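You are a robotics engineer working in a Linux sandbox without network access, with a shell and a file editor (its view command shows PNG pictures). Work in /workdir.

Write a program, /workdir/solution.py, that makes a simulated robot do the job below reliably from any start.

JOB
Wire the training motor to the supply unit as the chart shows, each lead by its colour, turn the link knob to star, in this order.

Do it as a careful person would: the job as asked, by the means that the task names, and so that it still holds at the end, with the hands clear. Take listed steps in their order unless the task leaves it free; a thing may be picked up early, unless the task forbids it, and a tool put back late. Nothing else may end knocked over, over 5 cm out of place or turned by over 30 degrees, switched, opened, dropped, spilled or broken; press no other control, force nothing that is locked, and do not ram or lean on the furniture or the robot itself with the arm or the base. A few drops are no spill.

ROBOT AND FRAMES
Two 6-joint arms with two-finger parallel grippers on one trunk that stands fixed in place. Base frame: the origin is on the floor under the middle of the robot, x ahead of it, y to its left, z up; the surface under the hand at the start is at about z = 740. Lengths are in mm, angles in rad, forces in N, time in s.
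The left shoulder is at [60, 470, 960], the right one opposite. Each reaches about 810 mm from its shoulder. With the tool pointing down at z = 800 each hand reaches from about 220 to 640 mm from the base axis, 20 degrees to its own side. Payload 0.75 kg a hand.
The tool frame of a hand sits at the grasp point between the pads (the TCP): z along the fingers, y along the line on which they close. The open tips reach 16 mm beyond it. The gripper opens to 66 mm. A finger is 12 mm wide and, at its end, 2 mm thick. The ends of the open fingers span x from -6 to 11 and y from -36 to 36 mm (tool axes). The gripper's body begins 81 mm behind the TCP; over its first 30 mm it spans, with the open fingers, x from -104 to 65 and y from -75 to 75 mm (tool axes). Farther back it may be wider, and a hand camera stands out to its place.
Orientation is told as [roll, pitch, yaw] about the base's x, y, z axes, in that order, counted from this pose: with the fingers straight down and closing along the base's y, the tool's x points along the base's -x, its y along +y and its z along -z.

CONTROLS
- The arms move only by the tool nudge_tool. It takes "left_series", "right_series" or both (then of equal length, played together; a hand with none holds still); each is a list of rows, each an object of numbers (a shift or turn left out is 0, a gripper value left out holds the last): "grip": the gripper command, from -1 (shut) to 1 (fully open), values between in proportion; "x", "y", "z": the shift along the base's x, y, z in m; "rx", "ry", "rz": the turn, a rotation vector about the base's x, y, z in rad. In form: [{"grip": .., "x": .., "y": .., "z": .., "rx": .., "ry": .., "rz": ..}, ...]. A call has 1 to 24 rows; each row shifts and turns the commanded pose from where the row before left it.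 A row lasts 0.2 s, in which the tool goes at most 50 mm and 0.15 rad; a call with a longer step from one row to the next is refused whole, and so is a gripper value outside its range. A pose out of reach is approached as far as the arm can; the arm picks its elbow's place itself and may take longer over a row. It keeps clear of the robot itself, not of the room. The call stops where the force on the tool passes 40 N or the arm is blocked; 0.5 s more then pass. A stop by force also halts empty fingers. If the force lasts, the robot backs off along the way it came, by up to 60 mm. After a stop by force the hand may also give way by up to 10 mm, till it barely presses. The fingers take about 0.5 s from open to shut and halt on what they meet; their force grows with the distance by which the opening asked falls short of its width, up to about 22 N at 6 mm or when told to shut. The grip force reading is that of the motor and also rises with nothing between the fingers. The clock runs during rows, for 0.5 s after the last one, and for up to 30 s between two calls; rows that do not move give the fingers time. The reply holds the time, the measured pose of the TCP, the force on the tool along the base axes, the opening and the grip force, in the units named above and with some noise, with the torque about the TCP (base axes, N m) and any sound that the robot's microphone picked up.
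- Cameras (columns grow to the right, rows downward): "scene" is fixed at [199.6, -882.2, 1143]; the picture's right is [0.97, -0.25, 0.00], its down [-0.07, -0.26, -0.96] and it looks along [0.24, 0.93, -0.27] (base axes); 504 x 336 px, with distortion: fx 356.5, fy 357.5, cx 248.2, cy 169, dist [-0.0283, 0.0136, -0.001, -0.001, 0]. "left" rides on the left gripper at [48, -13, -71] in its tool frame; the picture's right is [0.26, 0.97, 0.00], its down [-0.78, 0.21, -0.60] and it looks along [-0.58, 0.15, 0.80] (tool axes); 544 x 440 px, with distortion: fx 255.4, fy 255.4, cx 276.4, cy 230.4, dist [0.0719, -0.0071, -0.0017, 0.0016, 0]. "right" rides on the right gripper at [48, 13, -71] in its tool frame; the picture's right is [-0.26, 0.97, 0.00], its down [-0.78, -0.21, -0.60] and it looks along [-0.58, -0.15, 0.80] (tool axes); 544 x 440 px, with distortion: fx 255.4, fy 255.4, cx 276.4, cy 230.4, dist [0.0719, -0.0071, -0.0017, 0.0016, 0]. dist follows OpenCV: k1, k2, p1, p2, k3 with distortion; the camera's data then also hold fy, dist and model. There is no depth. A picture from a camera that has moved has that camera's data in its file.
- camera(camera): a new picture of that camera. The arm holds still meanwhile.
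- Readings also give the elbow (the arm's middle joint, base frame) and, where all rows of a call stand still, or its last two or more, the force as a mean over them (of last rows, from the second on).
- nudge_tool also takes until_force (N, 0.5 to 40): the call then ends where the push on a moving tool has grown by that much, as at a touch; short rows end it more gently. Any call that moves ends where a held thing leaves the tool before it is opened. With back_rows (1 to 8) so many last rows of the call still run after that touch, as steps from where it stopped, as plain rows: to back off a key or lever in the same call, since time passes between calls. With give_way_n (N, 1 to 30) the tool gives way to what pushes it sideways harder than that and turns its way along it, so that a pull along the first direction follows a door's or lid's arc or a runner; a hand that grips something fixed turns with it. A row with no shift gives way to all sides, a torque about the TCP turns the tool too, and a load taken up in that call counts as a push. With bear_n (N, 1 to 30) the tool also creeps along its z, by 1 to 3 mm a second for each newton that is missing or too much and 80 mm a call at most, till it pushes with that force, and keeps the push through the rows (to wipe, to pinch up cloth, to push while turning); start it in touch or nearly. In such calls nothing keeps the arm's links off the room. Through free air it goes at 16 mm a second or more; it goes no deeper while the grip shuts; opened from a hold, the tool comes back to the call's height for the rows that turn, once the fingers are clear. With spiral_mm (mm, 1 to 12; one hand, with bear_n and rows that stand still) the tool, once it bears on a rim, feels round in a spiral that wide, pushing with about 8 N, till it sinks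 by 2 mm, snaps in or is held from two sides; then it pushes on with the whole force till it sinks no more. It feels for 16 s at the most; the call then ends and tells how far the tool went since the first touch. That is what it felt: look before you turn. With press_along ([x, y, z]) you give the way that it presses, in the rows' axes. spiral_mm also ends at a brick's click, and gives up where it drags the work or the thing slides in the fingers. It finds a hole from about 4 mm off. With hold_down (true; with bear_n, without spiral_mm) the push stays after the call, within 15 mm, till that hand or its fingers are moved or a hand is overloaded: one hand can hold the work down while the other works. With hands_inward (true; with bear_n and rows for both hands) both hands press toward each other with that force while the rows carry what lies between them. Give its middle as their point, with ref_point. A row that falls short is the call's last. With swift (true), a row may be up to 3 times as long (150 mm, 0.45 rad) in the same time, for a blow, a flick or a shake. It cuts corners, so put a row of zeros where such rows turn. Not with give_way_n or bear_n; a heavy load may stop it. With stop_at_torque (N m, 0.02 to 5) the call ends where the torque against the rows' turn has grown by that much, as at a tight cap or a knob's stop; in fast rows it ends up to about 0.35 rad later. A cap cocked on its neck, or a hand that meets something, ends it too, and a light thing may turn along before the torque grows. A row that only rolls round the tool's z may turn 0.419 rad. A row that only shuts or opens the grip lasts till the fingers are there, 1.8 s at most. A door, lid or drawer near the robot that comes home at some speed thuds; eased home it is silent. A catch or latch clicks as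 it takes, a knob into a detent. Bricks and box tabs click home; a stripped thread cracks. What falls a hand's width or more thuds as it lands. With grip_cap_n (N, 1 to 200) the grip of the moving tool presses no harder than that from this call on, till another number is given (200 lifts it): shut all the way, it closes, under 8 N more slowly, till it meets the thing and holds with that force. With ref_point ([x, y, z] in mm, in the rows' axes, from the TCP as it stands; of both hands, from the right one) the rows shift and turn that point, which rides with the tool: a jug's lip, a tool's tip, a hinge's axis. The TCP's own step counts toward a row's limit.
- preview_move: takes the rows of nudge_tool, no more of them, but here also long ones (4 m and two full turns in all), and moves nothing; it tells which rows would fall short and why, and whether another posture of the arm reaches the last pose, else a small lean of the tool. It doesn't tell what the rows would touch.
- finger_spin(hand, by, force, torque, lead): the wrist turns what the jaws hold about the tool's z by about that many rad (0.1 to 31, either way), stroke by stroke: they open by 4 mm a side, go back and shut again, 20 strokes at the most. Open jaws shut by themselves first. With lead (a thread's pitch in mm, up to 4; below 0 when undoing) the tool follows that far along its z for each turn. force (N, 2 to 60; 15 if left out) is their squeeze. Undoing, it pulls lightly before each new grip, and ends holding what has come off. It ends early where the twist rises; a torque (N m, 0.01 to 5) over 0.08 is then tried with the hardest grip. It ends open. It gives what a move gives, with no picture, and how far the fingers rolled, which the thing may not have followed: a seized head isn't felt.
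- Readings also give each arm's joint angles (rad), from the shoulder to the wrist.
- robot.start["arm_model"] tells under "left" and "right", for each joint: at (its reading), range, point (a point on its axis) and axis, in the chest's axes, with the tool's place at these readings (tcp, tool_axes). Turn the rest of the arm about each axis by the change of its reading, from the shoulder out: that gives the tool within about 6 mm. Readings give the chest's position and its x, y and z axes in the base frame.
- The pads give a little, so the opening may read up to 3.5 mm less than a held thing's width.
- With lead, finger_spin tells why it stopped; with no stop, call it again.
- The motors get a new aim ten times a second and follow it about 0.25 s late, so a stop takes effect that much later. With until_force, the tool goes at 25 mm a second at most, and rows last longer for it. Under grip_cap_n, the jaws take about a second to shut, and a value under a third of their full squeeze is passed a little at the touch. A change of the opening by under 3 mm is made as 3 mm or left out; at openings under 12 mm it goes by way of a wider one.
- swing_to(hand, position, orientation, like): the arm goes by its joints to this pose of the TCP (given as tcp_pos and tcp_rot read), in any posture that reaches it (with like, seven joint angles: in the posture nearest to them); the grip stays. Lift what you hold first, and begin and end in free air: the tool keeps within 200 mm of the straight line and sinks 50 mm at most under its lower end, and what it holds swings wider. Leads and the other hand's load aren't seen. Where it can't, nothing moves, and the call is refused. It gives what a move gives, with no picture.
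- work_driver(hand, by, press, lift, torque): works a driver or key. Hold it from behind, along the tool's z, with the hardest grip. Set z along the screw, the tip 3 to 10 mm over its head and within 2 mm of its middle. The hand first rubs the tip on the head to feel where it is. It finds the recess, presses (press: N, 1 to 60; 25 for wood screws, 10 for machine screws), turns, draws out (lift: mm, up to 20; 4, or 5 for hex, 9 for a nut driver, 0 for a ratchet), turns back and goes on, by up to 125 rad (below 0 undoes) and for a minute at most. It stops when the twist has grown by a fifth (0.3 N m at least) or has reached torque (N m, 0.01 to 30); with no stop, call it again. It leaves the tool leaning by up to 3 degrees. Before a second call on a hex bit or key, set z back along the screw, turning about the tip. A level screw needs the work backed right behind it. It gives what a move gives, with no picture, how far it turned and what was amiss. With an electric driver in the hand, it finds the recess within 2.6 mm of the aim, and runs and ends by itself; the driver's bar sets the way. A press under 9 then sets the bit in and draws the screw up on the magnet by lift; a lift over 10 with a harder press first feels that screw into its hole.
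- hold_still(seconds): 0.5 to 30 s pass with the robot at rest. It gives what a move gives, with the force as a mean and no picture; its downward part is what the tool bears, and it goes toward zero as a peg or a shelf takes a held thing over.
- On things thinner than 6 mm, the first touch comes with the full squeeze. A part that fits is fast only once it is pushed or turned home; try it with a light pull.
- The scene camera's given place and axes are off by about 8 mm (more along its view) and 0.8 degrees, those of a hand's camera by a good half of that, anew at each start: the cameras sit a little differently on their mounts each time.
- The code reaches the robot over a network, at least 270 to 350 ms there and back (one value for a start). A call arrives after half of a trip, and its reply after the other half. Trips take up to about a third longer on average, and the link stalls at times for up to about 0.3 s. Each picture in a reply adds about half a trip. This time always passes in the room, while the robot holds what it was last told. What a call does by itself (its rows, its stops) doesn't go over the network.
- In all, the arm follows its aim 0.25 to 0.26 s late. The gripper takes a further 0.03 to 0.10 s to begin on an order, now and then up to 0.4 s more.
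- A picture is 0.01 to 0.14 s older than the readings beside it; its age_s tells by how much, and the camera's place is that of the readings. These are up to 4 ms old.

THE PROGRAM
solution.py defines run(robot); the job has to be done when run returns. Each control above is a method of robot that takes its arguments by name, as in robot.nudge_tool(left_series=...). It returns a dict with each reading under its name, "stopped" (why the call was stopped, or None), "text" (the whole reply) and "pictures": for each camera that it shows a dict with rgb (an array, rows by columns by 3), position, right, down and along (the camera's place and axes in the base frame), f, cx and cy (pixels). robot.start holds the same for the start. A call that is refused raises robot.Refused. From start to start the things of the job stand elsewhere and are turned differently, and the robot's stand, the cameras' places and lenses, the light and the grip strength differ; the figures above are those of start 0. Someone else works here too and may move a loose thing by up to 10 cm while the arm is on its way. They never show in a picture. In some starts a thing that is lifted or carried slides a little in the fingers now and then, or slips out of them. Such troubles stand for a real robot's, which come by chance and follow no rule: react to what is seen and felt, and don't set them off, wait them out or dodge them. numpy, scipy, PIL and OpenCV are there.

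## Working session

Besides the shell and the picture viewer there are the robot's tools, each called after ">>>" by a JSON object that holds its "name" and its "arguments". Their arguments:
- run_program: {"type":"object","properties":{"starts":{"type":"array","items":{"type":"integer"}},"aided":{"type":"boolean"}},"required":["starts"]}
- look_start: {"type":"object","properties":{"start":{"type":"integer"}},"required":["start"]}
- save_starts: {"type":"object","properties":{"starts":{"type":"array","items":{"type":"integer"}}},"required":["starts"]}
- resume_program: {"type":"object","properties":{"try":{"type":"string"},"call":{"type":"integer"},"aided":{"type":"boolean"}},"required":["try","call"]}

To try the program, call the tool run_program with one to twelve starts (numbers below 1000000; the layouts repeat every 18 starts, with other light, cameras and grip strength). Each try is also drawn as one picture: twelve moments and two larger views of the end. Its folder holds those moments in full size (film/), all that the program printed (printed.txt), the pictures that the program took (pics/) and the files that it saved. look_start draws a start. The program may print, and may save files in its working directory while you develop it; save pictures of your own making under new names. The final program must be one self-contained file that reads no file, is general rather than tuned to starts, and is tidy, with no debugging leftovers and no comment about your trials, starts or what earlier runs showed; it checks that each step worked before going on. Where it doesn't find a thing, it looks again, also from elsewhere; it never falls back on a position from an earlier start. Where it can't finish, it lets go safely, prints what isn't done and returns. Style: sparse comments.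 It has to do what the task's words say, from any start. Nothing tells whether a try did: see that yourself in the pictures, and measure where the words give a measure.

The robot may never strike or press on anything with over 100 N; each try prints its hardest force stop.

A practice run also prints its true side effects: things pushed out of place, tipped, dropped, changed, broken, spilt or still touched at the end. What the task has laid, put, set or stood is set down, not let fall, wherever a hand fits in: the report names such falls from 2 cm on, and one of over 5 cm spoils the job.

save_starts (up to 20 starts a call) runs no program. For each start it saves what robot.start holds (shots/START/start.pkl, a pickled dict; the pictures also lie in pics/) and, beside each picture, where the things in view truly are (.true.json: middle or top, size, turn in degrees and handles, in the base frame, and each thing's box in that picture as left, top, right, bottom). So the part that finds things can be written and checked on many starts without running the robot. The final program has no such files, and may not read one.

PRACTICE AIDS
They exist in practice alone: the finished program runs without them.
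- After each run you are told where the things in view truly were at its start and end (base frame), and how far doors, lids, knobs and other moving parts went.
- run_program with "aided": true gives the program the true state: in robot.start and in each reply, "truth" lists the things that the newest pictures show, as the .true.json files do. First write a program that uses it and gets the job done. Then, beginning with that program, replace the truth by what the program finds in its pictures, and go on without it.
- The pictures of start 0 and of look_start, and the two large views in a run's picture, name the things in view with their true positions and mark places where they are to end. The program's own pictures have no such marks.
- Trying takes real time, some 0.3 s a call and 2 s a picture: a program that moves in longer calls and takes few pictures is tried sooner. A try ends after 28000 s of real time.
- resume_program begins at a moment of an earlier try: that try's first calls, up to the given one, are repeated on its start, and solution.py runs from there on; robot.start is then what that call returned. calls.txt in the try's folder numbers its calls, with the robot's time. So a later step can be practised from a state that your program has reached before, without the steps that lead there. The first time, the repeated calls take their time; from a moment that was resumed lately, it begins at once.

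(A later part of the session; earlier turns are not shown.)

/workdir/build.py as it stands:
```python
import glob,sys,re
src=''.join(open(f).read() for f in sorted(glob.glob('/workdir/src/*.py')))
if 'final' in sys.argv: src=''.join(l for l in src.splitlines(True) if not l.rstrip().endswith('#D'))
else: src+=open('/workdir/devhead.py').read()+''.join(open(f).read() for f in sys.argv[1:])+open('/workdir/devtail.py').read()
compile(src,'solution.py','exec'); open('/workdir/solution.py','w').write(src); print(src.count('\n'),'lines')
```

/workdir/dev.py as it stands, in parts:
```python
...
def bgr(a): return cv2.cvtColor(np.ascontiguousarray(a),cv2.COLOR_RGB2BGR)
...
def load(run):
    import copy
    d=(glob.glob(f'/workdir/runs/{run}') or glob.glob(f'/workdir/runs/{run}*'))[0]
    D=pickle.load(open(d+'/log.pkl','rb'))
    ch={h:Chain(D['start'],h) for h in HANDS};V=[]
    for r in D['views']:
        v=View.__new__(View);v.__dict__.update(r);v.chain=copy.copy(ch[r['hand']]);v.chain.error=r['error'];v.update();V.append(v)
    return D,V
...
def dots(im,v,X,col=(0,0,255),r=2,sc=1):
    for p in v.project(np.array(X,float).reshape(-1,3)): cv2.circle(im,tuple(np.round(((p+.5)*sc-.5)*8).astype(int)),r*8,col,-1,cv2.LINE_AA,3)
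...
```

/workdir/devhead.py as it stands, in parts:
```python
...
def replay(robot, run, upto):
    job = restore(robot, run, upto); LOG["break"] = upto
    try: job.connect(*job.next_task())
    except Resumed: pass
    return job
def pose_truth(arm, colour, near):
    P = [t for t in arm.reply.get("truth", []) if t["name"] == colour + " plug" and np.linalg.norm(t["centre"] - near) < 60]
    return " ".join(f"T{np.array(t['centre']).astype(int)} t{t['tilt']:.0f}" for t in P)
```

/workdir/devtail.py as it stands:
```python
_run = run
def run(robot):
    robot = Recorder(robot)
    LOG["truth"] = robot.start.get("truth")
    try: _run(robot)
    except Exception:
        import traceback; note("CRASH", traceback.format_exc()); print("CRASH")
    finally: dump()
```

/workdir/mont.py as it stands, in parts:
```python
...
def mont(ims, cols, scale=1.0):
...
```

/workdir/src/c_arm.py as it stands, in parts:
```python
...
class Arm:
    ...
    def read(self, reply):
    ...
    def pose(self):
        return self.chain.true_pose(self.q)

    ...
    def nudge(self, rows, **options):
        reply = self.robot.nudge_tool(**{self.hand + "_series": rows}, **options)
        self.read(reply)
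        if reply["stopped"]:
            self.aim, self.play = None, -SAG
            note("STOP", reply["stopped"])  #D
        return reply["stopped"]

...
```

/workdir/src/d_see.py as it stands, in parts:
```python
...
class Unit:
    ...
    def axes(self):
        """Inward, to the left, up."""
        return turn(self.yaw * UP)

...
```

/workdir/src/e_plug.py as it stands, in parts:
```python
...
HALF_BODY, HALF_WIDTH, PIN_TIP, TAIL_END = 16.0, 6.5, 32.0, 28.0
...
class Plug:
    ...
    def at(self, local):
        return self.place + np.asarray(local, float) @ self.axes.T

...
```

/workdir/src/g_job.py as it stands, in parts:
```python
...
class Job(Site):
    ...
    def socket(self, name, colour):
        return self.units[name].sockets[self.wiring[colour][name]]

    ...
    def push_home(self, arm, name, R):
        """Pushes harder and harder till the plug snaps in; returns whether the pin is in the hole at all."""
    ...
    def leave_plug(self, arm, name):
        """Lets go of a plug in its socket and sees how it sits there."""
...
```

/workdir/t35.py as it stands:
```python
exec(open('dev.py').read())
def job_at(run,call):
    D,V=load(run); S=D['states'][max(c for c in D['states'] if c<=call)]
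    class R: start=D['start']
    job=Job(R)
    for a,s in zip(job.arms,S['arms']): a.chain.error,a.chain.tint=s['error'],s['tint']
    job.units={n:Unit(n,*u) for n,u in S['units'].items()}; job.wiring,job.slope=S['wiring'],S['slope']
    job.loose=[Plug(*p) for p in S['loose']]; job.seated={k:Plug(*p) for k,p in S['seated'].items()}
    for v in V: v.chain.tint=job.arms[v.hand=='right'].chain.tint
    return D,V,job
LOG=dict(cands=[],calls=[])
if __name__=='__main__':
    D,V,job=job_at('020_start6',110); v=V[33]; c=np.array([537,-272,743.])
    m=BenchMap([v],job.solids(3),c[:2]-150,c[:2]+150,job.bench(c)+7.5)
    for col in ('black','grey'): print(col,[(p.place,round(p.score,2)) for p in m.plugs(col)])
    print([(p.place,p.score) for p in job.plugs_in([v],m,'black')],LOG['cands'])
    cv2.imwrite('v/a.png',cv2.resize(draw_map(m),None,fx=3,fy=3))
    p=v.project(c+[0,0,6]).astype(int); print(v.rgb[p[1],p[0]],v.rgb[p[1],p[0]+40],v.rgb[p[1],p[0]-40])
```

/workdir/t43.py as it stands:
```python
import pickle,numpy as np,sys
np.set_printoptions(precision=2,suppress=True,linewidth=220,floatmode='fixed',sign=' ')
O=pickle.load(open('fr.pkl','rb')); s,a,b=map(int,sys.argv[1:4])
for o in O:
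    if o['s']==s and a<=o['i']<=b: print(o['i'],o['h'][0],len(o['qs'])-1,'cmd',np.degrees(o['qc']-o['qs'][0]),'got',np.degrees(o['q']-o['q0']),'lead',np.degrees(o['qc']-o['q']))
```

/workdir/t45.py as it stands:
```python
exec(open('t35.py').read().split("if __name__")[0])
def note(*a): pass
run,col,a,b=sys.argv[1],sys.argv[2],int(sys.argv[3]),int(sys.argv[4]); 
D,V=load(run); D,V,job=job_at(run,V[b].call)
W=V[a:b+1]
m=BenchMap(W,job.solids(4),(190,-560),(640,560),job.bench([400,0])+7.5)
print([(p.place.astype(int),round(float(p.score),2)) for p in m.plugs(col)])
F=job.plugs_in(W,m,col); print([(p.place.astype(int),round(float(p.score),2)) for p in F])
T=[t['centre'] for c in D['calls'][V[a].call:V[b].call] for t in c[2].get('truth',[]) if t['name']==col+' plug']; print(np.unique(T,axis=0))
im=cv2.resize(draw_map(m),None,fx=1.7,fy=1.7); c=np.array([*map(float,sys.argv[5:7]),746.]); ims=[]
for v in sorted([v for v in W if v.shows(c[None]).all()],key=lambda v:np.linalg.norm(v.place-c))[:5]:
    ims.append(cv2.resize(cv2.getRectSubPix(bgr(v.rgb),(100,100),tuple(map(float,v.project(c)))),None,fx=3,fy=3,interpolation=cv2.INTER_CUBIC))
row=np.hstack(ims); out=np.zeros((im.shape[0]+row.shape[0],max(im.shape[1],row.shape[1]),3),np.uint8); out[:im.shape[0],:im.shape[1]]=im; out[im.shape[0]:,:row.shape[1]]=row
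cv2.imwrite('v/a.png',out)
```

```bash
cd /workdir && cat > t47.py <<'E'
import glob,re,collections,numpy as np
C=collections.defaultdict(lambda:[0,0]); seqs=[]
for f in sorted(glob.glob('runs/021_start*/log.txt')):
    seq=[]
    for l in open(f):
        m=re.match(r'\[(\d+)\]   push (\S+) (\S+) (\S+) \[.*?\] \[(.*?)\] \[(.*?)\] (\S*) T\[ ?(\d+).*? t(\d+)',l)
        if m:
            F,p,t=int(m[2]),float(m[3]),int(m[9]); s='snap' in m[7]; seq.append(f"{(int(m[8])+28)%50-50 if (int(m[8])+28)%50>10 else (int(m[8])+28)%50}/{t-90:+d}"+'*'*s)
            if F>=18: C[F,p,t][0]+=s; C[F,p,t][1]+=1
        elif 'SEATED' in l or 'MISSED' in l or 'NOSNAP' in l: seqs.append((f.split('/')[1][9:],l.split()[0],l.split()[1][:4],seq)); seq=[]
for k in sorted(C): print(k,C[k],end='; ')
print()
for s in seqs:
    if len(s[3])>6 and np.random.rand()<.45 or len(s[3])>7: print(*s[:3],' '.join(s[3]))
E
python t47.py
```

```text
(18, -0.7, 85) [0, 1]; (18, -0.7, 86) [0, 1]; (18, -0.7, 87) [0, 9]; (18, -0.7, 88) [0, 18]; (18, -0.7, 89) [5, 30]; (18, -0.7, 90) [12, 29]; (18, -0.7, 91) [7, 22]; (18, -0.7, 92) [1, 8]; (18, -0.7, 94) [0, 1]; (18, -0.7, 96) [0, 1]; (21, -0.7, 85) [0, 1]; (21, -0.7, 86) [0, 1]; (21, -0.7, 87) [0, 8]; (21, -0.7, 88) [0, 17]; (21, -0.7, 89) [14, 27]; (21, -0.7, 90) [11, 15]; (21, -0.7, 91) [9, 15]; (21, -0.7, 92) [3, 9]; (21, -0.7, 94) [0, 2]; (22, -2.5, 88) [5, 6]; (22, -2.5, 89) [10, 10]; (22, -2.5, 90) [16, 16]; (22, -2.5, 91) [12, 13]; (22, -2.5, 92) [6, 8]; (22, -2.5, 93) [3, 4]; (22, -2.5, 94) [0, 1]; (24, -1.0, 87) [0, 1]; (24, -1.0, 90) [1, 1]; (24, -1.0, 92) [0, 2]; (24, -1.0, 93) [0, 1]; (24, -1.0, 94) [0, 1]; (24, 1.0, 87) [0, 1]; (24, 1.0, 90) [1, 1]; (24, 1.0, 91) [0, 2]; (24, 1.0, 93) [0, 1]; (26, -1.0, 88) [1, 2]; (26, -1.0, 90) [1, 1]; (26, -1.0, 92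) [0, 2]; (26, -1.0, 94) [0, 1]; (26, -1.0, 95) [0, 1]; (29, -2.0, 92) [0, 1]; (29, -2.0, 95) [0, 1]; (33, -1.0, 92) [0, 1]; (33, -1.0, 94) [0, 1]; 
1 [89] SEAT -12/+1 -8/+1 -6/+1 -5/+1 -4/+1 -4/+1 0/+1*
1 [270] SEAT -15/+0 -12/-1 -8/-3 -7/-3 -7/-3 -7/-3 0/-1*
10 [88] SEAT -13/+0 -12/-1 -8/-2 -7/-2 -5/-2 -4/-2 0/+0*
10 [168] SEAT -13/-2 -11/-2 -9/-2 -7/-2 -6/-2 -6/-2 0/-2*
10 [243] SEAT -13/+0 -12/+1 -10/+0 -7/-1 -6/+0 -6/-1 -2/+1 0/+0*
10 [324] SEAT -13/-2 -12/-2 -10/-2 -7/-3 -7/-3 -6/-3 0/-1*
11 [170] SEAT -15/-1 -15/-2 -12/-4 -10/-4 -8/-5 -8/-5 -5/-2 -5/-3 -5/-3 -2/-2 0/-2*
11 [197] SEAT -15/+0 -15/+0 -11/-2 -7/-2 -5/-2 -4/-2 0/+0*
11 [245] SEAT -14/+0 -13/+0 -11/+1 -7/-1 -6/-1 -4/-1 0/+1*
13 [89] SEAT -14/-2 -12/-2 -10/-2 -7/-3 -7/-3 -6/-3 0/-1*
13 [278] SEAT -15/+0 -12/+0 -8/-2 -7/-2 -6/-2 -5/-2 0/-1*
13 [332] SEAT -15/+0 -13/-1 -10/-1 -7/-2 -6/-2 -5/-2 0/+0*
14 [157] SEAT -15/-1 -13/+0 -11/-1 -7/-2 -6/-2 -5/-2 0/+1*
14 [184] SEAT -14/+0 -11/+0 -7/-1 -6/-1 -5/-1 -5/-1 0/+1*
16 [127] SEAT -13/-2 -12/-2 -7/-2 -6/-2 -5/-2 -4/-2 0/+0*
16 [211] SEAT -14/+4 -13/+4 -8/+4 -7/+4 -7/+4 -7/+4 -7/+4 -7/+4 -4/+1 0/+0*
16 [285] SEAT -13/-2 -11/-2 -8/-3 -7/-3 -6/-2 -5/-2 0/+0*
16 [531] SEAT -14/-3 -11/-3 -7/-3 -6/-3 -5/-3 -4/-2 0/-1*
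2 [163] SEAT -13/+1 -12/+1 -8/+1 -6/+1 -5/+1 -4/+1 0/+1*
2 [377] SEAT -14/-3 -12/-3 -11/-3 -7/-4 -7/-4 -7/-4 0/-1*
4 [176] SEAT -15/+1 -11/+1 -7/+2 -5/+2 -4/+2 -4/+2 0/+3*
6 [290] SEAT -14/-1 -12/-1 -8/-1 -6/-1 -5/-1 -4/-1 0/+0*
6 [318] SEAT -12/+0 -11/+0 -11/+0 -6/-1 -5/-1 -4/-1 0/+0*
6 [379] NOSN -12/+3 -9/+2 -7/+2 -6/+2 -6/+2 -6/+2 -5/+3 -5/+3 -2/+1 -2/+2 -2/+2 -2/+2 -2/+2
6 [399] SEAT -4/+1 -4/+1 -3/+1 -2/+1 -2/+1 -2/+1 -2/+2 -2/+2 -3/+0*
6 [524] NOSN -7/+4 -6/+4 -6/+4 -6/+6 -6/+6 -5/+4 0/+2 0/+2 0/+3 0/+5 0/+4 0/+5 0/+4
7 [137] SEAT -13/-1 -11/+0 -7/-1 -6/-1 -5/-1 -4/-1 0/+2*
8 [239] SEAT -12/-1 -10/-1 -7/-1 -5/-1 -5/-1 -3/-1 0/+1*
8 [304] SEAT -13/-3 -11/-3 -7/-3 -7/-3 -6/-3 -6/-3 0/-2*
```

```bash
cd /workdir && sed -n '/^\[101\]/,/^\[110\]/p' runs/021_start16/log.txt | cut -c1-160; sed -n '/^\[6[0-9]\]/,/^\[76\]/p' runs/021_start14/log.txt | cut -c1-160; cat exp_b.py; sed -n '105,112p' runs/021_start16/calls.txt | cut -c1-120; for s in 0 2 4 7 13; do grep -B4 MISSED runs/021_start$s/log.txt | cut -c1-130; done
```

```text
[101] view 33 held blue
[101] hold 11.8 1.0 [ 1.92 -0.05  0.04] -0.55 T[438  82 784] e[ 9.7 -3.3  0.9]
[101] ring [-0.   -0.09  0.21] roll -0.0 507.21
[102]   in 12 [-2.33  1.34 -0.91] T[442  90 794] t88
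[103]   in 6 [-0.11 -2.08  1.07] T[449  87 793] t89
[104]   in 2 [ 1.23 -1.28  3.22] T[454  88 793] t89
[105]   in -1.5 [-1.29  1.83 -2.69] T[454  92 785] t88
[106]   push 5 0 0 [0. 0.] [ 1.64  1.47 -3.45] [-6.9  0.2  3.4]  T[456  92 785] t89
[107]   push 9 0 0 [0. 0.] [ 1.83  0.96 -3.69] [-20.1  11.2   3.4]  T[456  92 785] t89
[108]   push 12 0 0 [0. 0.] [ 1.78  0.57 -3.75] [-22.3  10.8   3.5]  T[456  92 785] t88
[109] MISSED
[110] view 34 missed blue
[60] view 26 sockets
[62] view 27 sockets
[62] supply [534.18  24.53 789.14] -0.88 [8, 9, 9, 11, 8]
[62] motor [ 530.57 -225.16  788.99] -0.79 [8, 10, 9, 7, 6]
[62] loose brown[ 510 -287]1.59 brown[506 213]1.49 black[ 486 -365]1.60 black[495 139]1.58 grey[311  63]1.59 grey[ 349 -439]1.50 blue[410 115]1.67 blue[ 275 -37
[62] bench [ -2.31   1.02 742.36] [-1.26  0.4   0.64  0.7  -1.06 -0.53 -0.04  1.47  0.41 -0.58  0.09  0.01 -0.07 -0.   -0.08 -0.16]
[62] TASK green supply left 15.0 [358.83  25.82 748.64]
[64] view 28 above green
[64] grasp 0.39 (array([-4. ,  0. , -2.8]), array([15.,  0.]), 26)
[67] view 29 near green
[67] near [357.8   25.98 748.04] 6.47 [-0.58  2.18] 1.0 1.0 T[355  37 746] e[ 2.4 -3.   2. ]
[71]   down [ 1.64  0.05 -2.62] [ 2.8 -5.7  1.6]
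[72] shut 12.1 [-1.02 -0.   11.25] 15.2 T[352  37 748] e[ 4.7 -3.1 -0. ]
[72] TROUBLE the left arm cannot reach [359.   2. 783.]
[74] put down [285.38   1.7  748.36] 12.1
[76] TASK blue supply left 15.0 [410.37 115.66 748.07]

def run(robot):
    job = replay(robot, "015_start10", 114); arm = job.arms[0]; name = "supply"
    tip = arm.held.at([PIN_TIP, 0, 0]); axes = job.units[name].axes
    report(job, arm, name, "start")
    way = [float(x) for x in axes[:, 0]]
    def extra(): note("     ", arm.reply["time_s"], [l for l in arm.reply["text"].splitlines() if not l.startswith(("left_", "right_", "chest", "time", "left joints"))])
    R = arm.pose[1]
    for F in (14, 17, 20, 23, 26):
        arm.push(tip, axes[:, 0], F, R); report(job, arm, name, f"guided {F}")
        if arm.heard: break
    arm.push(tip, axes[:, 0], 12, R); report(job, arm, name, f"guided 12")
    arm.nudge([{"x": 0.0}] * 6, press_along=way, bear_n=18); report(job, arm, name, "bear"); extra()
    arm.nudge([{"x": 0.0}] * 3); report(job, arm, name, "still"); extra()
    arm.ease(); report(job, arm, name, "eased")
    arm.nudge([{"x": 0.0}] * 3); report(job, arm, name, "still"); extra()
    arm.grip(20); report(job, arm, name, "open")
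    arm.nudge([{"x": 0.0}] * 3); report(job, arm, name, "still"); extra()
105 220.8 s nudge_tool
106 222.3 s nudge_tool
107 223.8 s nudge_tool
108 225.3 s nudge_tool
109 226.9 s nudge_tool
110 227.2 s camera
111 229.0 s nudge_tool
112 230.5 s nudge_tool
[132]   in -1.5 [-1.55  0.64 -0.79] T[504 130 786] t89
[133]   push 5 0 0 [0. 0.] [ 2.42  2.93 -0.63] [-9.4  3.3  2.8]  T[506 133 787] t89
[134]   push 9 0 0 [0. 0.] [ 2.34  3.16 -0.62] [-13.9   5.3   0.5]  T[506 133 787] t88
[135]   push 12 0 0 [0. 0.] [ 2.34  3.18 -0.63] [-20.4   7.9   0.4]  T[506 133 787] t88
[136] MISSED
[243]   in -1.5 [-0.74  0.18  0.91] T[504 -80 790] t89
[244]   push 5 0 0 [0. 0.] [ 2.6  -1.86  0.78] [-13.8  -9.4   1.7]  T[506 -82 791] t89
[245]   push 9 0 0 [0. 0.] [ 2.57 -1.84  0.83] [-18.4 -10.    0.4]  T[506 -82 791] t89
[246]   push 12 0 0 [0. 0.] [ 2.7  -1.8   0.89] [-23.5 -11.8   2.1]  T[506 -82 791] t89
[247] MISSED
[416]   in -1.5 [-1.25  1.55 -1.24] T[455  32 786] t90
[417]   push 5 0 0 [0. 0.] [ 0.84  1.64 -1.7 ] [-10.1   3.3   3.5]  T[456  32 786] t90
[418]   push 9 0 0 [0. 0.] [ 0.77  1.72 -1.78] [-15.5   8.3   1.7]  T[456  32 786] t90
[419]   push 12 0 0 [0. 0.] [ 0.86  1.55 -1.82] [-20.6   9.6   1.7]  T[456  32 786] t90
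[420] MISSED
[281]   in -1.5 [-1.74  1.14 -2.87] T[504  92 785] t88
[282]   push 5 0 0 [0. 0.] [ 1.87  2.52 -3.49] [-4.8 -2.3  3.4]  T[506  93 785] t88
[283]   push 9 0 0 [0. 0.] [ 1.88  2.11 -3.56] [-21.   11.3   1.3]  T[506  93 785] t88
[284]   push 12 0 0 [0. 0.] [ 1.8   2.09 -3.67] [-21.6   9.5   2.2]  T[506  93 785] t89
[285] MISSED
[132]   in -1.5 [-2.84  1.34 -4.47] T[503  71 784] t89
[133]   push 5 0 0 [0. 0.] [ 1.41  3.02 -4.47] [-7.5  1.7  2.9]  T[506  73 784] t90
[134]   push 9 0 0 [0. 0.] [ 1.49  2.92 -4.46] [-11.    0.9   0.8]  T[506  73 784] t90
[135]   push 12 0 0 [0. 0.] [ 1.69  2.57 -4.55] [-18.3   6.8   0.5]  T[506  73 784] t90
[136] MISSED
```

```bash
cd /workdir && for a in "16 99 105" "13 126 132" "7 275 281" "0 126 132" "4 410 416"; do python t43.py $a | grep -v " 1 cmd"; echo; done
```

```text
99 l 4 cmd [ 3.15 -4.00 -2.61  1.88  4.75  0.65] got [ 2.50 -2.71 -1.98  1.90  4.68  0.11] lead [-0.07  0.03 -1.82  1.32  0.14 -0.63]
100 l 16 cmd [ 23.18  11.27 -21.68  -0.16  -1.46 -60.21] got [ 22.58  10.27 -22.16   1.70  -2.48 -61.48] lead [ 0.53  1.03 -1.34 -0.55  1.16  0.64]
102 l 3 cmd [-1.18 -2.90  0.61 -0.73  0.50  0.20] got [-0.55 -1.53  0.85 -0.77  0.58  0.29] lead [-0.11 -0.35 -1.58 -0.50  1.08  0.56]
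103 l 3 cmd [-0.61  2.37 -2.14  0.44 -0.55 -0.93] got [-0.37  0.98 -1.42 -0.11 -0.37 -0.00] lead [-0.34  1.05 -2.30  0.05  0.90 -0.37]
104 l 3 cmd [-0.55  0.51 -0.39  0.31  0.07 -0.97] got [-0.64  0.07 -0.12  0.49 -0.62 -0.92] lead [-0.24  1.49 -2.57 -0.13  1.59 -0.43]
105 l 3 cmd [-0.18  0.94 -0.83 -0.41  0.62 -0.38] got [-0.21  1.02 -0.51 -0.11  0.69 -0.80] lead [-0.21  1.40 -2.89 -0.42  1.52 -0.00]

126 l 4 cmd [ 2.15  2.12 -8.86  0.32  7.53 -0.38] got [ 1.41  2.39 -9.17  0.48  7.95 -0.29] lead [-0.14  0.37 -0.57  1.15 -1.14 -0.70]
127 l 18 cmd [ -4.24 -15.54  27.38   4.21 -29.32 -91.01] got [ -4.11 -16.57  28.32   6.12 -31.10 -92.42] lead [-0.28  1.40 -1.50 -0.75  0.64  0.71]
129 l 3 cmd [-1.11 -2.15  0.27 -0.33  0.27 -0.76] got [-1.10 -0.35  0.24 -0.52  0.17 -0.52] lead [-0.28 -0.40 -1.48 -0.56  0.74  0.47]
130 l 3 cmd [-0.30  2.13 -2.28  0.63  0.15 -0.47] got [-0.30  0.57 -1.97  0.65  0.72 -0.17] lead [-0.29  1.17 -1.79 -0.57  0.17  0.17]
131 l 3 cmd [-0.28  0.78 -0.24 -0.54 -0.69 -0.61] got [-0.33  0.38 -0.03 -0.24 -1.39 -0.52] lead [-0.23  1.57 -2.00 -0.87  0.87  0.07]
132 l 3 cmd [-0.19  1.02 -1.01  0.40  1.32 -0.44] got [-0.10  1.10 -0.40  0.12  0.97 -0.52] lead [-0.32  1.49 -2.61 -0.59  1.22  0.15]

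275 l 4 cmd [ 2.82 -2.72 -4.08  1.09  5.04  0.78] got [ 2.14 -1.23 -3.42  1.09  4.91  0.11] lead [-0.16 -0.53 -1.55  1.28 -0.08 -0.44]
276 l 16 cmd [  7.25  10.21 -20.88   1.26  -5.02 -75.10] got [  6.73   8.37 -20.59   2.90  -6.30 -76.09] lead [ 0.36  1.31 -1.84 -0.36  1.20  0.54]
278 l 3 cmd [-1.34 -1.89 -1.45 -0.29  0.65 -0.72] got [-0.91 -0.02 -0.83 -0.00  0.90 -0.69] lead [-0.07 -0.56 -2.46 -0.65  0.96  0.51]
279 l 3 cmd [-0.36  1.99 -0.97 -0.15 -0.56 -0.26] got [-0.33  0.38 -1.09 -0.13 -0.40 -0.11] lead [-0.10  1.05 -2.33 -0.67  0.80  0.37]
280 l 3 cmd [-0.31  0.81 -0.67  0.35  0.41 -0.49] got [-0.27  0.30 -0.05  0.02 -0.64 -0.29] lead [-0.15  1.56 -2.95 -0.34  1.84  0.17]
281 l 3 cmd [-0.29  1.11 -1.37  0.09  0.92 -0.51] got [-0.25  1.22 -1.12  0.13  1.04 -0.52] lead [-0.19  1.45 -3.20 -0.37  1.72  0.17]

126 l 4 cmd [ 2.42 -2.94 -5.12  1.23  5.51  0.27] got [ 2.06 -1.49 -4.47  1.07  5.54  0.29] lead [-0.42 -0.21 -1.23  1.63 -0.93 -1.00]
127 l 19 cmd [-10.70  14.39 -29.23  -5.31  -4.75 -97.92] got [-11.17  12.78 -28.36  -3.08  -7.01 -99.69] lead [ 0.05  1.40 -2.10 -0.61  1.33  0.77]
129 l 3 cmd [-1.54  0.20 -3.65  3.10  2.98 -4.98] got [-1.55  0.14 -2.58  2.91  2.48 -4.47] lead [ 0.06  1.47 -3.18 -0.41  1.83  0.26]
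130 l 3 cmd [-0.43  0.99 -1.24  0.09  0.36 -0.77] got [-0.35  1.05 -1.44  0.19  0.62 -0.69] lead [-0.03  1.40 -2.98 -0.51  1.57  0.17]
131 l 3 cmd [-0.36  0.55 -0.50 -0.32 -0.46 -0.41] got [-0.50  0.61 -0.69 -0.01 -0.36 -0.80] lead [ 0.11  1.35 -2.79 -0.82  1.47  0.57]
132 l 3 cmd [-0.12  0.50 -0.46  0.37  0.44  0.37] got [ 0.01  0.42 -0.16 -0.11  0.23  0.46] lead [-0.01  1.43 -3.09 -0.34  1.68  0.48]

410 l 4 cmd [-0.18 -2.42 -2.84  0.73  4.18  0.80] got [-0.60  0.69 -5.43  0.30  4.06  0.52] lead [ -3.42  16.45   5.62  -0.49 -20.16  -5.09]
411 l 18 cmd [ -5.78   0.25  -9.61 -33.57 -20.12 -63.88] got [ -6.21   5.34 -16.86 -20.92 -18.10 -81.07] lead [ -2.98  11.36  12.87 -13.13 -22.19  12.10]
413 l 3 cmd [-1.97 -4.30  4.07  1.29 -4.90 -2.52] got [-1.61 -1.95  2.49  2.40 -3.61 -2.69] lead [ -3.34   9.01  14.45 -14.24 -23.47  12.28]
414 l 3 cmd [-0.64  2.32 -2.64 -0.20  0.77 -0.79] got [-0.60  0.55 -1.34 -0.29  0.37 -0.74] lead [ -3.38  10.77  13.15 -14.14 -23.07  12.23]
415 l 3 cmd [-0.33  0.86 -0.83  0.73 -0.34 -0.54] got [-0.12  0.55 -0.24  0.00 -0.75 -0.00] lead [ -3.60  11.07  12.56 -13.41 -22.66  11.69]
416 l 3 cmd [-0.49  0.65 -0.94  0.87  0.83 -1.13] got [-0.48  0.49 -0.32  0.41  0.49 -0.29] lead [ -3.61  11.24  11.94 -12.95 -22.33  10.85]
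```

```bash
cd /workdir && cat > t48.py <<'E'
import glob,re,collections,pickle,numpy as np
np.set_printoptions(precision=2,suppress=True,linewidth=220)
O={(o['s'],o['i']):o for o in pickle.load(open('fr.pkl','rb'))}
R=collections.defaultdict(list); J=collections.defaultdict(list); S=collections.defaultdict(list)
for f in sorted(glob.glob('runs/021_start*/log.txt')):
    s=int(f.split('start')[1].split('/')[0])
    for l in open(f):
        m=re.match(r'\[(\d+)\]   in (\S+) \[(.*?)\]',l)
        if m:
            e=np.array(m[3].split(),float); R[m[2]].append(e); o=O.get((s,int(m[1]))); S[s,o and o['h']].append(np.linalg.norm(e))
            if o and m[2] in('2','-1.5') and s!=4: J[m[2]].append((np.degrees(o['qc']-o['qs'][0]),np.degrees(o['q']-o['q0'])))
for k,v in R.items(): v=np.array(v); print(k,len(v),v.mean(0),v.std(0),np.percentile(np.hypot(v[:,1],v[:,2]+.8*v[:,0]*0),[50,80,95]))
print({k:round(float(np.mean(v)),1) for k,v in S.items()})
c=np.array([a for k in J for a,b in J[k]]); g=np.array([b for k in J for a,b in J[k]])
for j in range(5):
    print('j',j,end=': ')
    for lo,hi in((0,.2),(.2,.35),(.35,.5),(.5,.7),(.7,1),(1,3)):
        m=(abs(c[:,j])>lo)&(abs(c[:,j])<=hi); d=((g-c)[:,j]*np.sign(c[:,j]))[m]
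        if m.sum()>3: print(f'[{lo}] n{m.sum()} {d.mean():+.2f}±{d.std():.2f}',end='  ')
    print()
E
python t48.py
```

```text
12 131 [-0.45 -0.1  -1.04] [1.13 1.42 1.71] [1.93 2.86 4.29]
6 131 [ 0.19 -0.12  1.07] [0.85 0.87 1.52] [1.39 2.59 4.24]
2 131 [-0.07 -0.08 -0.07] [0.92 0.91 1.06] [0.94 1.5  3.01]
-1.5 131 [-0.05  0.15 -0.1 ] [0.77 0.74 0.87] [0.77 1.23 2.13]
{(0, 'left'): 1.6, (0, 'right'): 1.9, (1, 'left'): 1.9, (1, 'right'): 1.4, (10, 'left'): 1.4, (10, 'right'): 1.9, (11, 'left'): 2.0, (11, 'right'): 2.7, (13, 'left'): 2.0, (13, 'right'): 1.1, (14, 'left'): 2.2, (14, 'right'): 1.3, (16, 'left'): 2.3, (16, 'right'): 1.8, (2, 'left'): 1.4, (2, 'right'): 1.5, (4, 'left'): 2.0, (4, 'right'): 1.3, (6, 'left'): 1.8, (6, 'right'): 1.6, (7, 'left'): 1.9, (7, 'right'): 1.2, (8, 'left'): 1.8, (8, 'right'): 1.4}
j 0: [0] n84 -0.02±0.07  [0.2] n124 +0.01±0.10  [0.35] n28 +0.04±0.07  [0.5] n4 -0.39±0.28  
j 1: [0.2] n10 -0.01±0.09  [0.35] n25 -0.04±0.11  [0.5] n96 -0.01±0.14  [0.7] n83 -0.01±0.17  [1] n25 -0.01±0.18  
j 2: [0] n6 -0.02±0.10  [0.2] n10 +0.01±0.20  [0.35] n22 -0.04±0.24  [0.5] n56 -0.04±0.25  [0.7] n79 -0.09±0.27  [1] n67 -0.03±0.34  
j 3: [0] n56 +0.10±0.21  [0.2] n40 -0.04±0.30  [0.35] n57 -0.24±0.20  [0.5] n58 -0.19±0.21  [0.7] n24 -0.10±0.24  [1] n5 +0.13±0.41  
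j 4: [0] n56 +0.02±0.26  [0.2] n52 -0.15±0.28  [0.35] n53 -0.05±0.32  [0.5] n44 -0.16±0.30  [0.7] n31 -0.17±0.21  [1] n4 -0.07±0.28  
```

```bash
cd /workdir && cat > exp_s.py <<'E'

def run(robot):
    job = replay(robot, "021_start16", 109); arm = job.arms[0]; name = "supply"
    tip = arm.held.at([PIN_TIP, 0, 0]); axes = job.units[name].axes; s = job.socket(name, arm.held.colour)
    def rep(t): note(t, arm.reply["time_s"], arm.pose[0] + arm.pose[1] @ tip - s, arm.force, arm.heard, pose_truth(arm, arm.held.colour, s), [l for l in arm.reply["text"].splitlines() if not l.startswith(("left_", "right_", "chest", "time", "left joints"))])
    way = [float(x) for x in axes[:, 0]]; R = arm.pose[1]
    rep("start")
    arm.nudge([{"x": 0.0}] * 2, press_along=way, bear_n=9, spiral_mm=5); rep("spiral")
    arm.nudge([{"x": 0.0}] * 3); rep("still")
    arm.nudge([{"x": 0.004}] * 4, until_force=0.5); rep("until")
    arm.nudge([{"x": 0.0}] * 3); rep("still")
    job.push_home(arm, name, R); rep("pushed")
    job.leave_plug(arm, name)
E
python build.py exp_s.py
```

```text
1764 lines
```

>>> {"name": "resume_program", "arguments": {"try": "021_start16", "call": 109, "aided": true}}

```text
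start 16: the program ran to its end; ended at 252 s after 12 calls; force stops 0; side effects: none; picture: runs/022_start16/film.png
truly, at the start (base frame, mm): brown lead middle [345.0, -102.0, 743.0]; brown plug middle [313.0, 158.0, 746.0], turned 111.0 degrees; brown plug middle [375.0, -362.0, 746.0], turned 128.0 degrees; black lead middle [412.0, -60.0, 743.0]; black plug middle [409.0, 201.0, 747.0], turned -89.0 degrees; black plug middle [414.0, -323.0, 746.0], turned 59.0 degrees; grey lead middle [263.0, -87.0, 743.0]; grey plug middle [243.0, 175.0, 746.0], turned 54.0 degrees; grey plug middle [283.0, -348.0, 746.0], turned 50.0 degrees; blue lead middle [417.0, 92.0, 743.0]; blue plug middle [442.0, 351.0, 746.0], turned 92.0 degrees; blue plug middle [466.0, -155.0, 746.0], turned -41.0 degrees; green lead middle [346.0, 5.0, 743.0]; green plug middle [316.0, 266.0, 746.0], turned 118.0 degrees; green plug middle [376.0, -255.0, 746.0], turned 118.0 degrees; link knob middle [532.0, -120.0, 830.0], turned to -45.0 degrees (shut -45.0, open 45.0)
truly, at the end (base frame, mm): brown lead middle [342.0, -103.0, 743.0]; brown plug middle [313.0, 158.0, 746.0], turned 103.0 degrees; brown plug middle [375.0, -362.0, 746.0], turned 107.0 degrees; black lead middle [398.0, -62.0, 743.0]; black plug middle [400.0, 196.0, 746.0], turned -56.0 degrees; black plug middle [414.0, -323.0, 746.0], turned 126.0 degrees; grey lead middle [263.0, -87.0, 743.0]; grey plug middle [243.0, 175.0, 746.0], turned 54.0 degrees; grey plug middle [283.0, -348.0, 746.0], turned 50.0 degrees; blue lead middle [375.0, 2.0, 754.0]; blue plug middle [472.0, 90.0, 788.0], turned 123.0 degrees; blue plug middle [453.0, -191.0, 746.0], turned -119.0 degrees; green lead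 middle [346.0, -88.0, 752.0]; green plug middle [472.0, 50.0, 788.0], turned 8.0 degrees; green plug middle [387.0, -323.0, 746.0], turned -141.0 degrees; wiring chart middle [728.0, 193.0, 873.0], turned -84.0 degrees
truly, parts that move: link knob turns from -45 (shut) to 45 (open) degrees: -45 at the start, -45 to -45 on the way, -45 at the end
```

```bash
cd /workdir && sed -n '/MISSED/,$p' runs/022_start16/log.txt | cut -c1-420
```

```text
[109] MISSED
[109] start 226.9 [ 1.44  0.9  -3.58] [-2.3  2.5  0.7]  T[456  91 785] t88 []
[110] STOP stopped in row 2 (left hand): it sank and bears again, or is held from two sides; the commanded pose is now the measured one
[110] spiral 234.6 [12.38 -0.71 -1.73] [-1.9  2.6  1.1]  T[467  90 788] t89 ['the left tool went since the first touch: [10.3, 0.8, 0.4]', 'stopped in row 2 (left hand): it sank and bears again, or is held from two sides; the commanded pose is now the measured one']
[111] still 236.0 [12.38 -0.71 -1.73] [-2.8  2.5  0. ]  T[467  90 788] t89 []
[112] STOP stopped in row 2 (left hand): the force on the tool changed by as much as was asked; the commanded pose now lies on the row's line, as far along as the tool got
[112] until 237.3 [12.33 -0.63 -1.73] [ 3.2 -3.8  1.8]  T[467  90 789] t89 ["stopped in row 2 (left hand): the force on the tool changed by as much as was asked; the commanded pose now lies on the row's line, as far along as the tool got"]
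[113] still 238.8 [12.33 -0.65 -1.74] [ 2.9 -3.3  3.2]  T[467  90 788] t89 []
[114]   push 5 0 0 [0. 0.] [12.98 -1.31 -2.77] [-5.  -2.3  3.4]  T[467  89 788] t91
[115]   push 9 0 0 [0. 0.] [13.05 -1.59 -2.64] [-15.    4.8   1.3]  T[467  89 788] t91
[116]   push 12 0 0 [ 0.72 -0.33] [13.55 -1.81 -2.43] [-14.    2.   -1.4]  T[467  89 788] t91
[117]   push 15 -0.7 0 [ 1.6  -1.02] [14.18 -2.07 -2.52] [-18.8   0.8   1.1]  T[468  90 787] t92
[118]   push 18 -0.7 0 [ 2.67 -1.13] [18.36 -1.85 -1.1 ] [-19.8   0.4  -1.5] snap T[472  90 788] t91
[119] pushed 247.6 [17.86 -0.18 -0.85] [-9.9 11.1 -6. ] snap T[472  90 788] t90 []
[121] SEATED supply blue T[472  90 788] t90
```

```bash
cd /workdir && cat > t49.py <<'E'
exec(open('t35.py').read().split("if __name__")[0])
def note(*a): pass
ims=[]
for run,call in (('021_start16',342),('021_start7',333),('021_start6',346),('021_start2',350),('021_start6',257),('021_start6',463)):
    D,V=load(run); v=[v for v in V if v.call==call][0]; im=bgr(v.rgb); col=v.tag.split()[1]
    dots(im,v,[t['centre'] for t in D['calls'][call-1][2]['truth'] if t['name']==col+' plug'] or [[0,0,0]],(255,0,255),3)
    cv2.putText(im,f'{run} {v.tag}',(4,16),0,.6,(0,0,255),2); ims.append(im)
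cv2.imwrite('v/a.png',mont(ims,3,1))
E
python t49.py; grep -B4 -A3 -E "TROUBLE" runs/021_start7/log.txt runs/021_start2/log.txt | grep -v survey| cut -c20-200
```

```text
.txt-[326]   push 21 -0.7 0 [ 2.25 -3.6 ] [17.34 -0.44  0.71] [-24.9   1.7   1.2] snap T[522 210 788] t89
.txt-[329] SEATED supply brown T[522 210 788] t89
.txt-[329] TASK grey supply left 15.0 [590.16 399.25 750.34]
.txt-[333] view 74 above grey
.txt:[333] TROUBLE the grey plug is not where it was
.txt-[333] TASK black supply left 15.0 [483.92 275.69 748.44]
.txt-[336] view 75 above black
.txt-[336] grasp 0.38 (array([-4. ,  0. , -2.8]), array([15.,  0.]), 26)

.txt-[268] grasp 5.45 (array([-4. , -2. , -1.2]), array([15., 16.]), 21)
.txt-[271] view 61 near brown
.txt-[271] near [ 501.06 -213.4   748.24] 5.72 [0.31 2.63] 1.0 1.0 T[ 498 -220  746] e[ 1.7 -1.3  2.3]
.txt-[275]   down [-1.41  2.88  4.23] [-0.8 -1.4  9.8]
.txt:[275] TROUBLE the fingers do not get down beside the brown plug
.txt-[275] TASK grey motor right 15.0 [ 305.94 -209.12  747.09]
.txt-[278] view 62 above grey
.txt-[278] grasp 0.38 (array([-4. ,  0. , -2.8]), array([15.,  0.]), 26)

.txt-[347] view 70 above brown
.txt-[347] grasp 1.84 (array([-4. ,  0. , -2.8]), array([15., -8.]), 18)
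.txt-[350] view 71 near brown
.txt-[350] near [ 385.19 -176.61  749.52] 6.83 [-1.49  0.65] 0.62 0.42 T[ 379 -183  749] e[1.1 0.2 0.3]
.txt:[350] TROUBLE the brown plug has moved
.txt-[350] TASK brown motor right 15.0 [ 384.51 -177.96  748.  ]
.txt-[353] view 72 above brown
.txt-[353] grasp 2.2 (array([-1. ,  0. , -2.8]), array([15., -8.]), 18)
```

View /workdir/v/a.png

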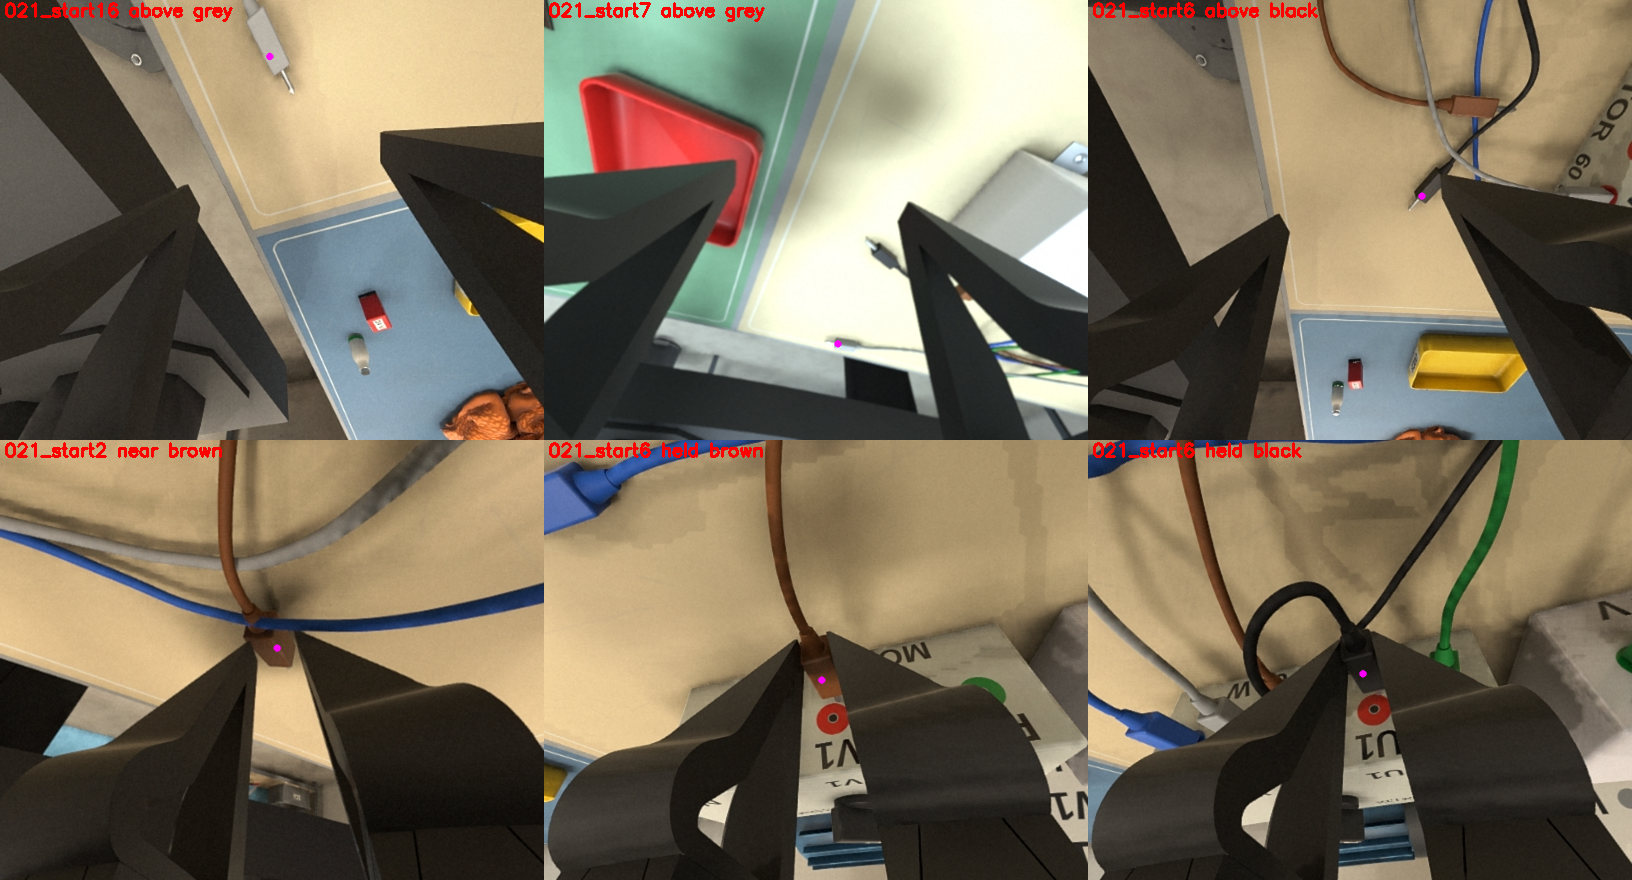

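```bash
cd /workdir && grep -E "\] loose|TASK grey" runs/021_start7/log.txt | cut -c1-250; grep -E "view .* survey" runs/021_start7/log.txt | awk '{printf "%s:%s ",$1,$3}'; cat > t50.py <<'E'
import pickle,glob,numpy as np,re
np.set_printoptions(precision=2,suppress=True,linewidth=220)
D=pickle.load(open('runs/021_start7/log.pkl','rb'))
for c in D['cands']:
    if c[1]=='grey': print(c)
E
python t50.py
```

```text
[62] loose brown[ 501 -367]1.64 brown[510 139]1.62 black[ 418 -279]1.61 black[477 221]1.59 grey[ 309 -286]1.65 blue[459 312]1.54 blue[ 385 -186]1.53 green[ 367 -185]1.66 green[325 319]1.65
[110] loose brown[ 501 -368]1.67 brown[510 138]1.64 black[ 418 -278]1.61 black[477 220]1.57 grey[ 309 -286]1.58 grey[477 400]0.96 blue[ 385 -186]1.66 blue[459 312]1.65 green[ 373 -255]1.65
[189] TASK grey motor right 15.0 [ 309.11 -286.67  750.46]
[265] loose brown[514 144]1.66 black[483 275]1.51 grey[590 399]0.95 blue[442 245]1.66
[329] TASK grey supply left 15.0 [590.16 399.25 750.34]
[383] loose grey[305 232]1.66
[383] TASK grey supply left 15.0 [305.18 232.77 749.09]
[5]:0 [7]:1 [9]:2 [11]:3 [13]:4 [15]:5 [17]:6 [19]:7 [21]:8 [23]:9 [25]:10 [29]:11 [31]:12 [33]:13 [35]:14 [37]:15 [39]:16 [41]:17 [43]:18 [45]:19 [47]:20 [49]:21 [91]:31 [93]:32 [95]:33 [97]:34 [99]:35 [102]:36 [104]:37 [106]:38 [108]:39 [110]:40 [246]:56 [248]:57 [250]:58 [252]:59 [254]:60 [257]:61 [259]:62 [261]:63 [263]:64 [265]:65 [364]:78 [366]:79 [368]:80 [370]:81 [372]:82 [375]:83 [377]:84 [379]:85 [381]:86 [383]:87 (62, 'grey', array([ 309.01, -286.52,  750.61]), np.float32(1.3027306), 1.0, 2)
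(62, 'grey', array([597.41, 398.18, 750.4 ]), np.float32(0.5800299), 0.5698924731182796, 3)
(62, 'grey', array([644.1 , 400.1 , 750.78]), np.float32(0.5742109), 0.5, 3)
(62, 'grey', array([442.22, 400.41, 751.61]), np.float32(0.55471027), 0.4068965517241379, 3)
(62, 'grey', array([574.98, 399.89, 753.08]), np.float32(0.5392378), 0.4307692307692308, 3)
(62, 'grey', array([472.72, 400.23, 751.88]), np.float32(0.5367297), 0.48739495798319327, 3)
(110, 'grey', array([ 309.11, -286.67,  750.46]), np.float32(1.31594), 0.922077922077922, 2)
(110, 'grey', array([424.42, 398.49, 748.91]), np.float32(0.5625107), 0.47297297297297297, 2)
(110, 'grey', array([625.47, 400.33, 750.26]), np.float32(0.5608202), 0.6590909090909091, 2)
(110, 'grey', array([571.98, 400.  , 752.36]), np.float32(0.5481603), 0.6385542168674698, 3)
(110, 'grey', array([477.57, 400.42, 750.65]), np.float32(0.5454406), 0.6842105263157895, 3)
(110, 'grey', array([514.23, 400.4 , 752.28]), np.float32(0.52796996), 0.5431034482758621, 3)
(192, 'grey', array([ 307.34, -288.63,  748.35]), np.float32(1.3423289), 1.0, 1)
(192, 'grey', array([ 259.25, -228.85,  750.19]), np.float32(0.7446743), 0.43820224719101125, 1)
(192, 'grey', array([ 297.81, -387.52,  751.63]), np.float32(0.7037383), 0.4375, 1)
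(192, 'grey', array([ 274.34, -387.58,  750.88]), np.float32(0.6048703), 0.45652173913043476, 1)
(192, 'grey', array([ 307.26, -288.43,  748.75]), 0.0, 1.0, 1)
(265, 'grey', array([297.21, 400.04, 748.88]), np.float32(0.57840484), 0.6022727272727273, 2)
(265, 'grey', array([645.29, 400.49, 750.26]), np.float32(0.56419516), 0.6590909090909091, 2)
(265, 'grey', array([420.18, 399.02, 749.28]), np.float32(0.5633561), 0.43243243243243246, 2)
(265, 'grey', array([590.16, 399.25, 750.34]), np.float32(0.5562414), 0.6739130434782609, 2)
(265, 'grey', array([480.8 , 400.48, 750.41]), np.float32(0.53938127), 0.6608695652173913, 3)
(265, 'grey', array([508.5 , 400.51, 751.45]), np.float32(0.5303493), 0.5172413793103449, 3)
(333, 'grey', array([466.23, 400.56, 749.44]), np.float32(0.60263956), 0.475, 1)
(333, 'grey', array([432.58, 400.73, 749.04]), np.float32(0.6015009), 0.5833333333333334, 1)
(333, 'grey', array([522.51, 400.75, 750.03]), np.float32(0.5757131), 0.25, 1)
(333, 'grey', array([589.1 , 400.09, 750.35]), 0.0, 0.36764705882352944, 1)
(383, 'grey', array([305.18, 232.77, 749.09]), np.float32(1.3236033), 1.0, 2)
(383, 'grey', array([592.89, 399.41, 750.3 ]), np.float32(0.5666931), 0.6444444444444445, 2)
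(383, 'grey', array([417.58, 399.2 , 749.14]), np.float32(0.56130236), 0.43243243243243246, 2)
(383, 'grey', array([633.08, 400.34, 750.32]), np.float32(0.5488727), 0.6744186046511628, 2)
(383, 'grey', array([550.89, 399.71, 753.51]), np.float32(0.54428804), 0.6521739130434783, 3)
(383, 'grey', array([502.06, 400.29, 751.37]), np.float32(0.53897023), 0.7358490566037735, 3)
(386, 'grey', array([304.91, 234.33, 747.19]), np.float32(1.3229759), 0.9850746268656716, 1)
(386, 'grey', array([261.04, 181.09, 748.76]), np.float32(0.72925663), 0.4823529411764706, 1)
(386, 'grey', array([304.95, 234.14, 747.25]), 0.0, 0.9552238805970149, 1)
```

```bash
cd /workdir && python t45.py 021_start7 grey 56 65 305 232
```

```text
[(array([297, 398, 750]), 0.58), (array([646, 397, 750]), 0.56), (array([419, 397, 750]), 0.56), (array([591, 397, 750]), 0.56), (array([481, 397, 750]), 0.54), (array([508, 396, 750]), 0.53), (array([541, 397, 750]), 0.51)]
[(array([590, 399, 750]), 0.95), (array([645, 400, 750]), 0.94), (array([480, 400, 750]), 0.93)]
[[ 295.  243.  746.]
 [ 522. -160.  788.]]
```

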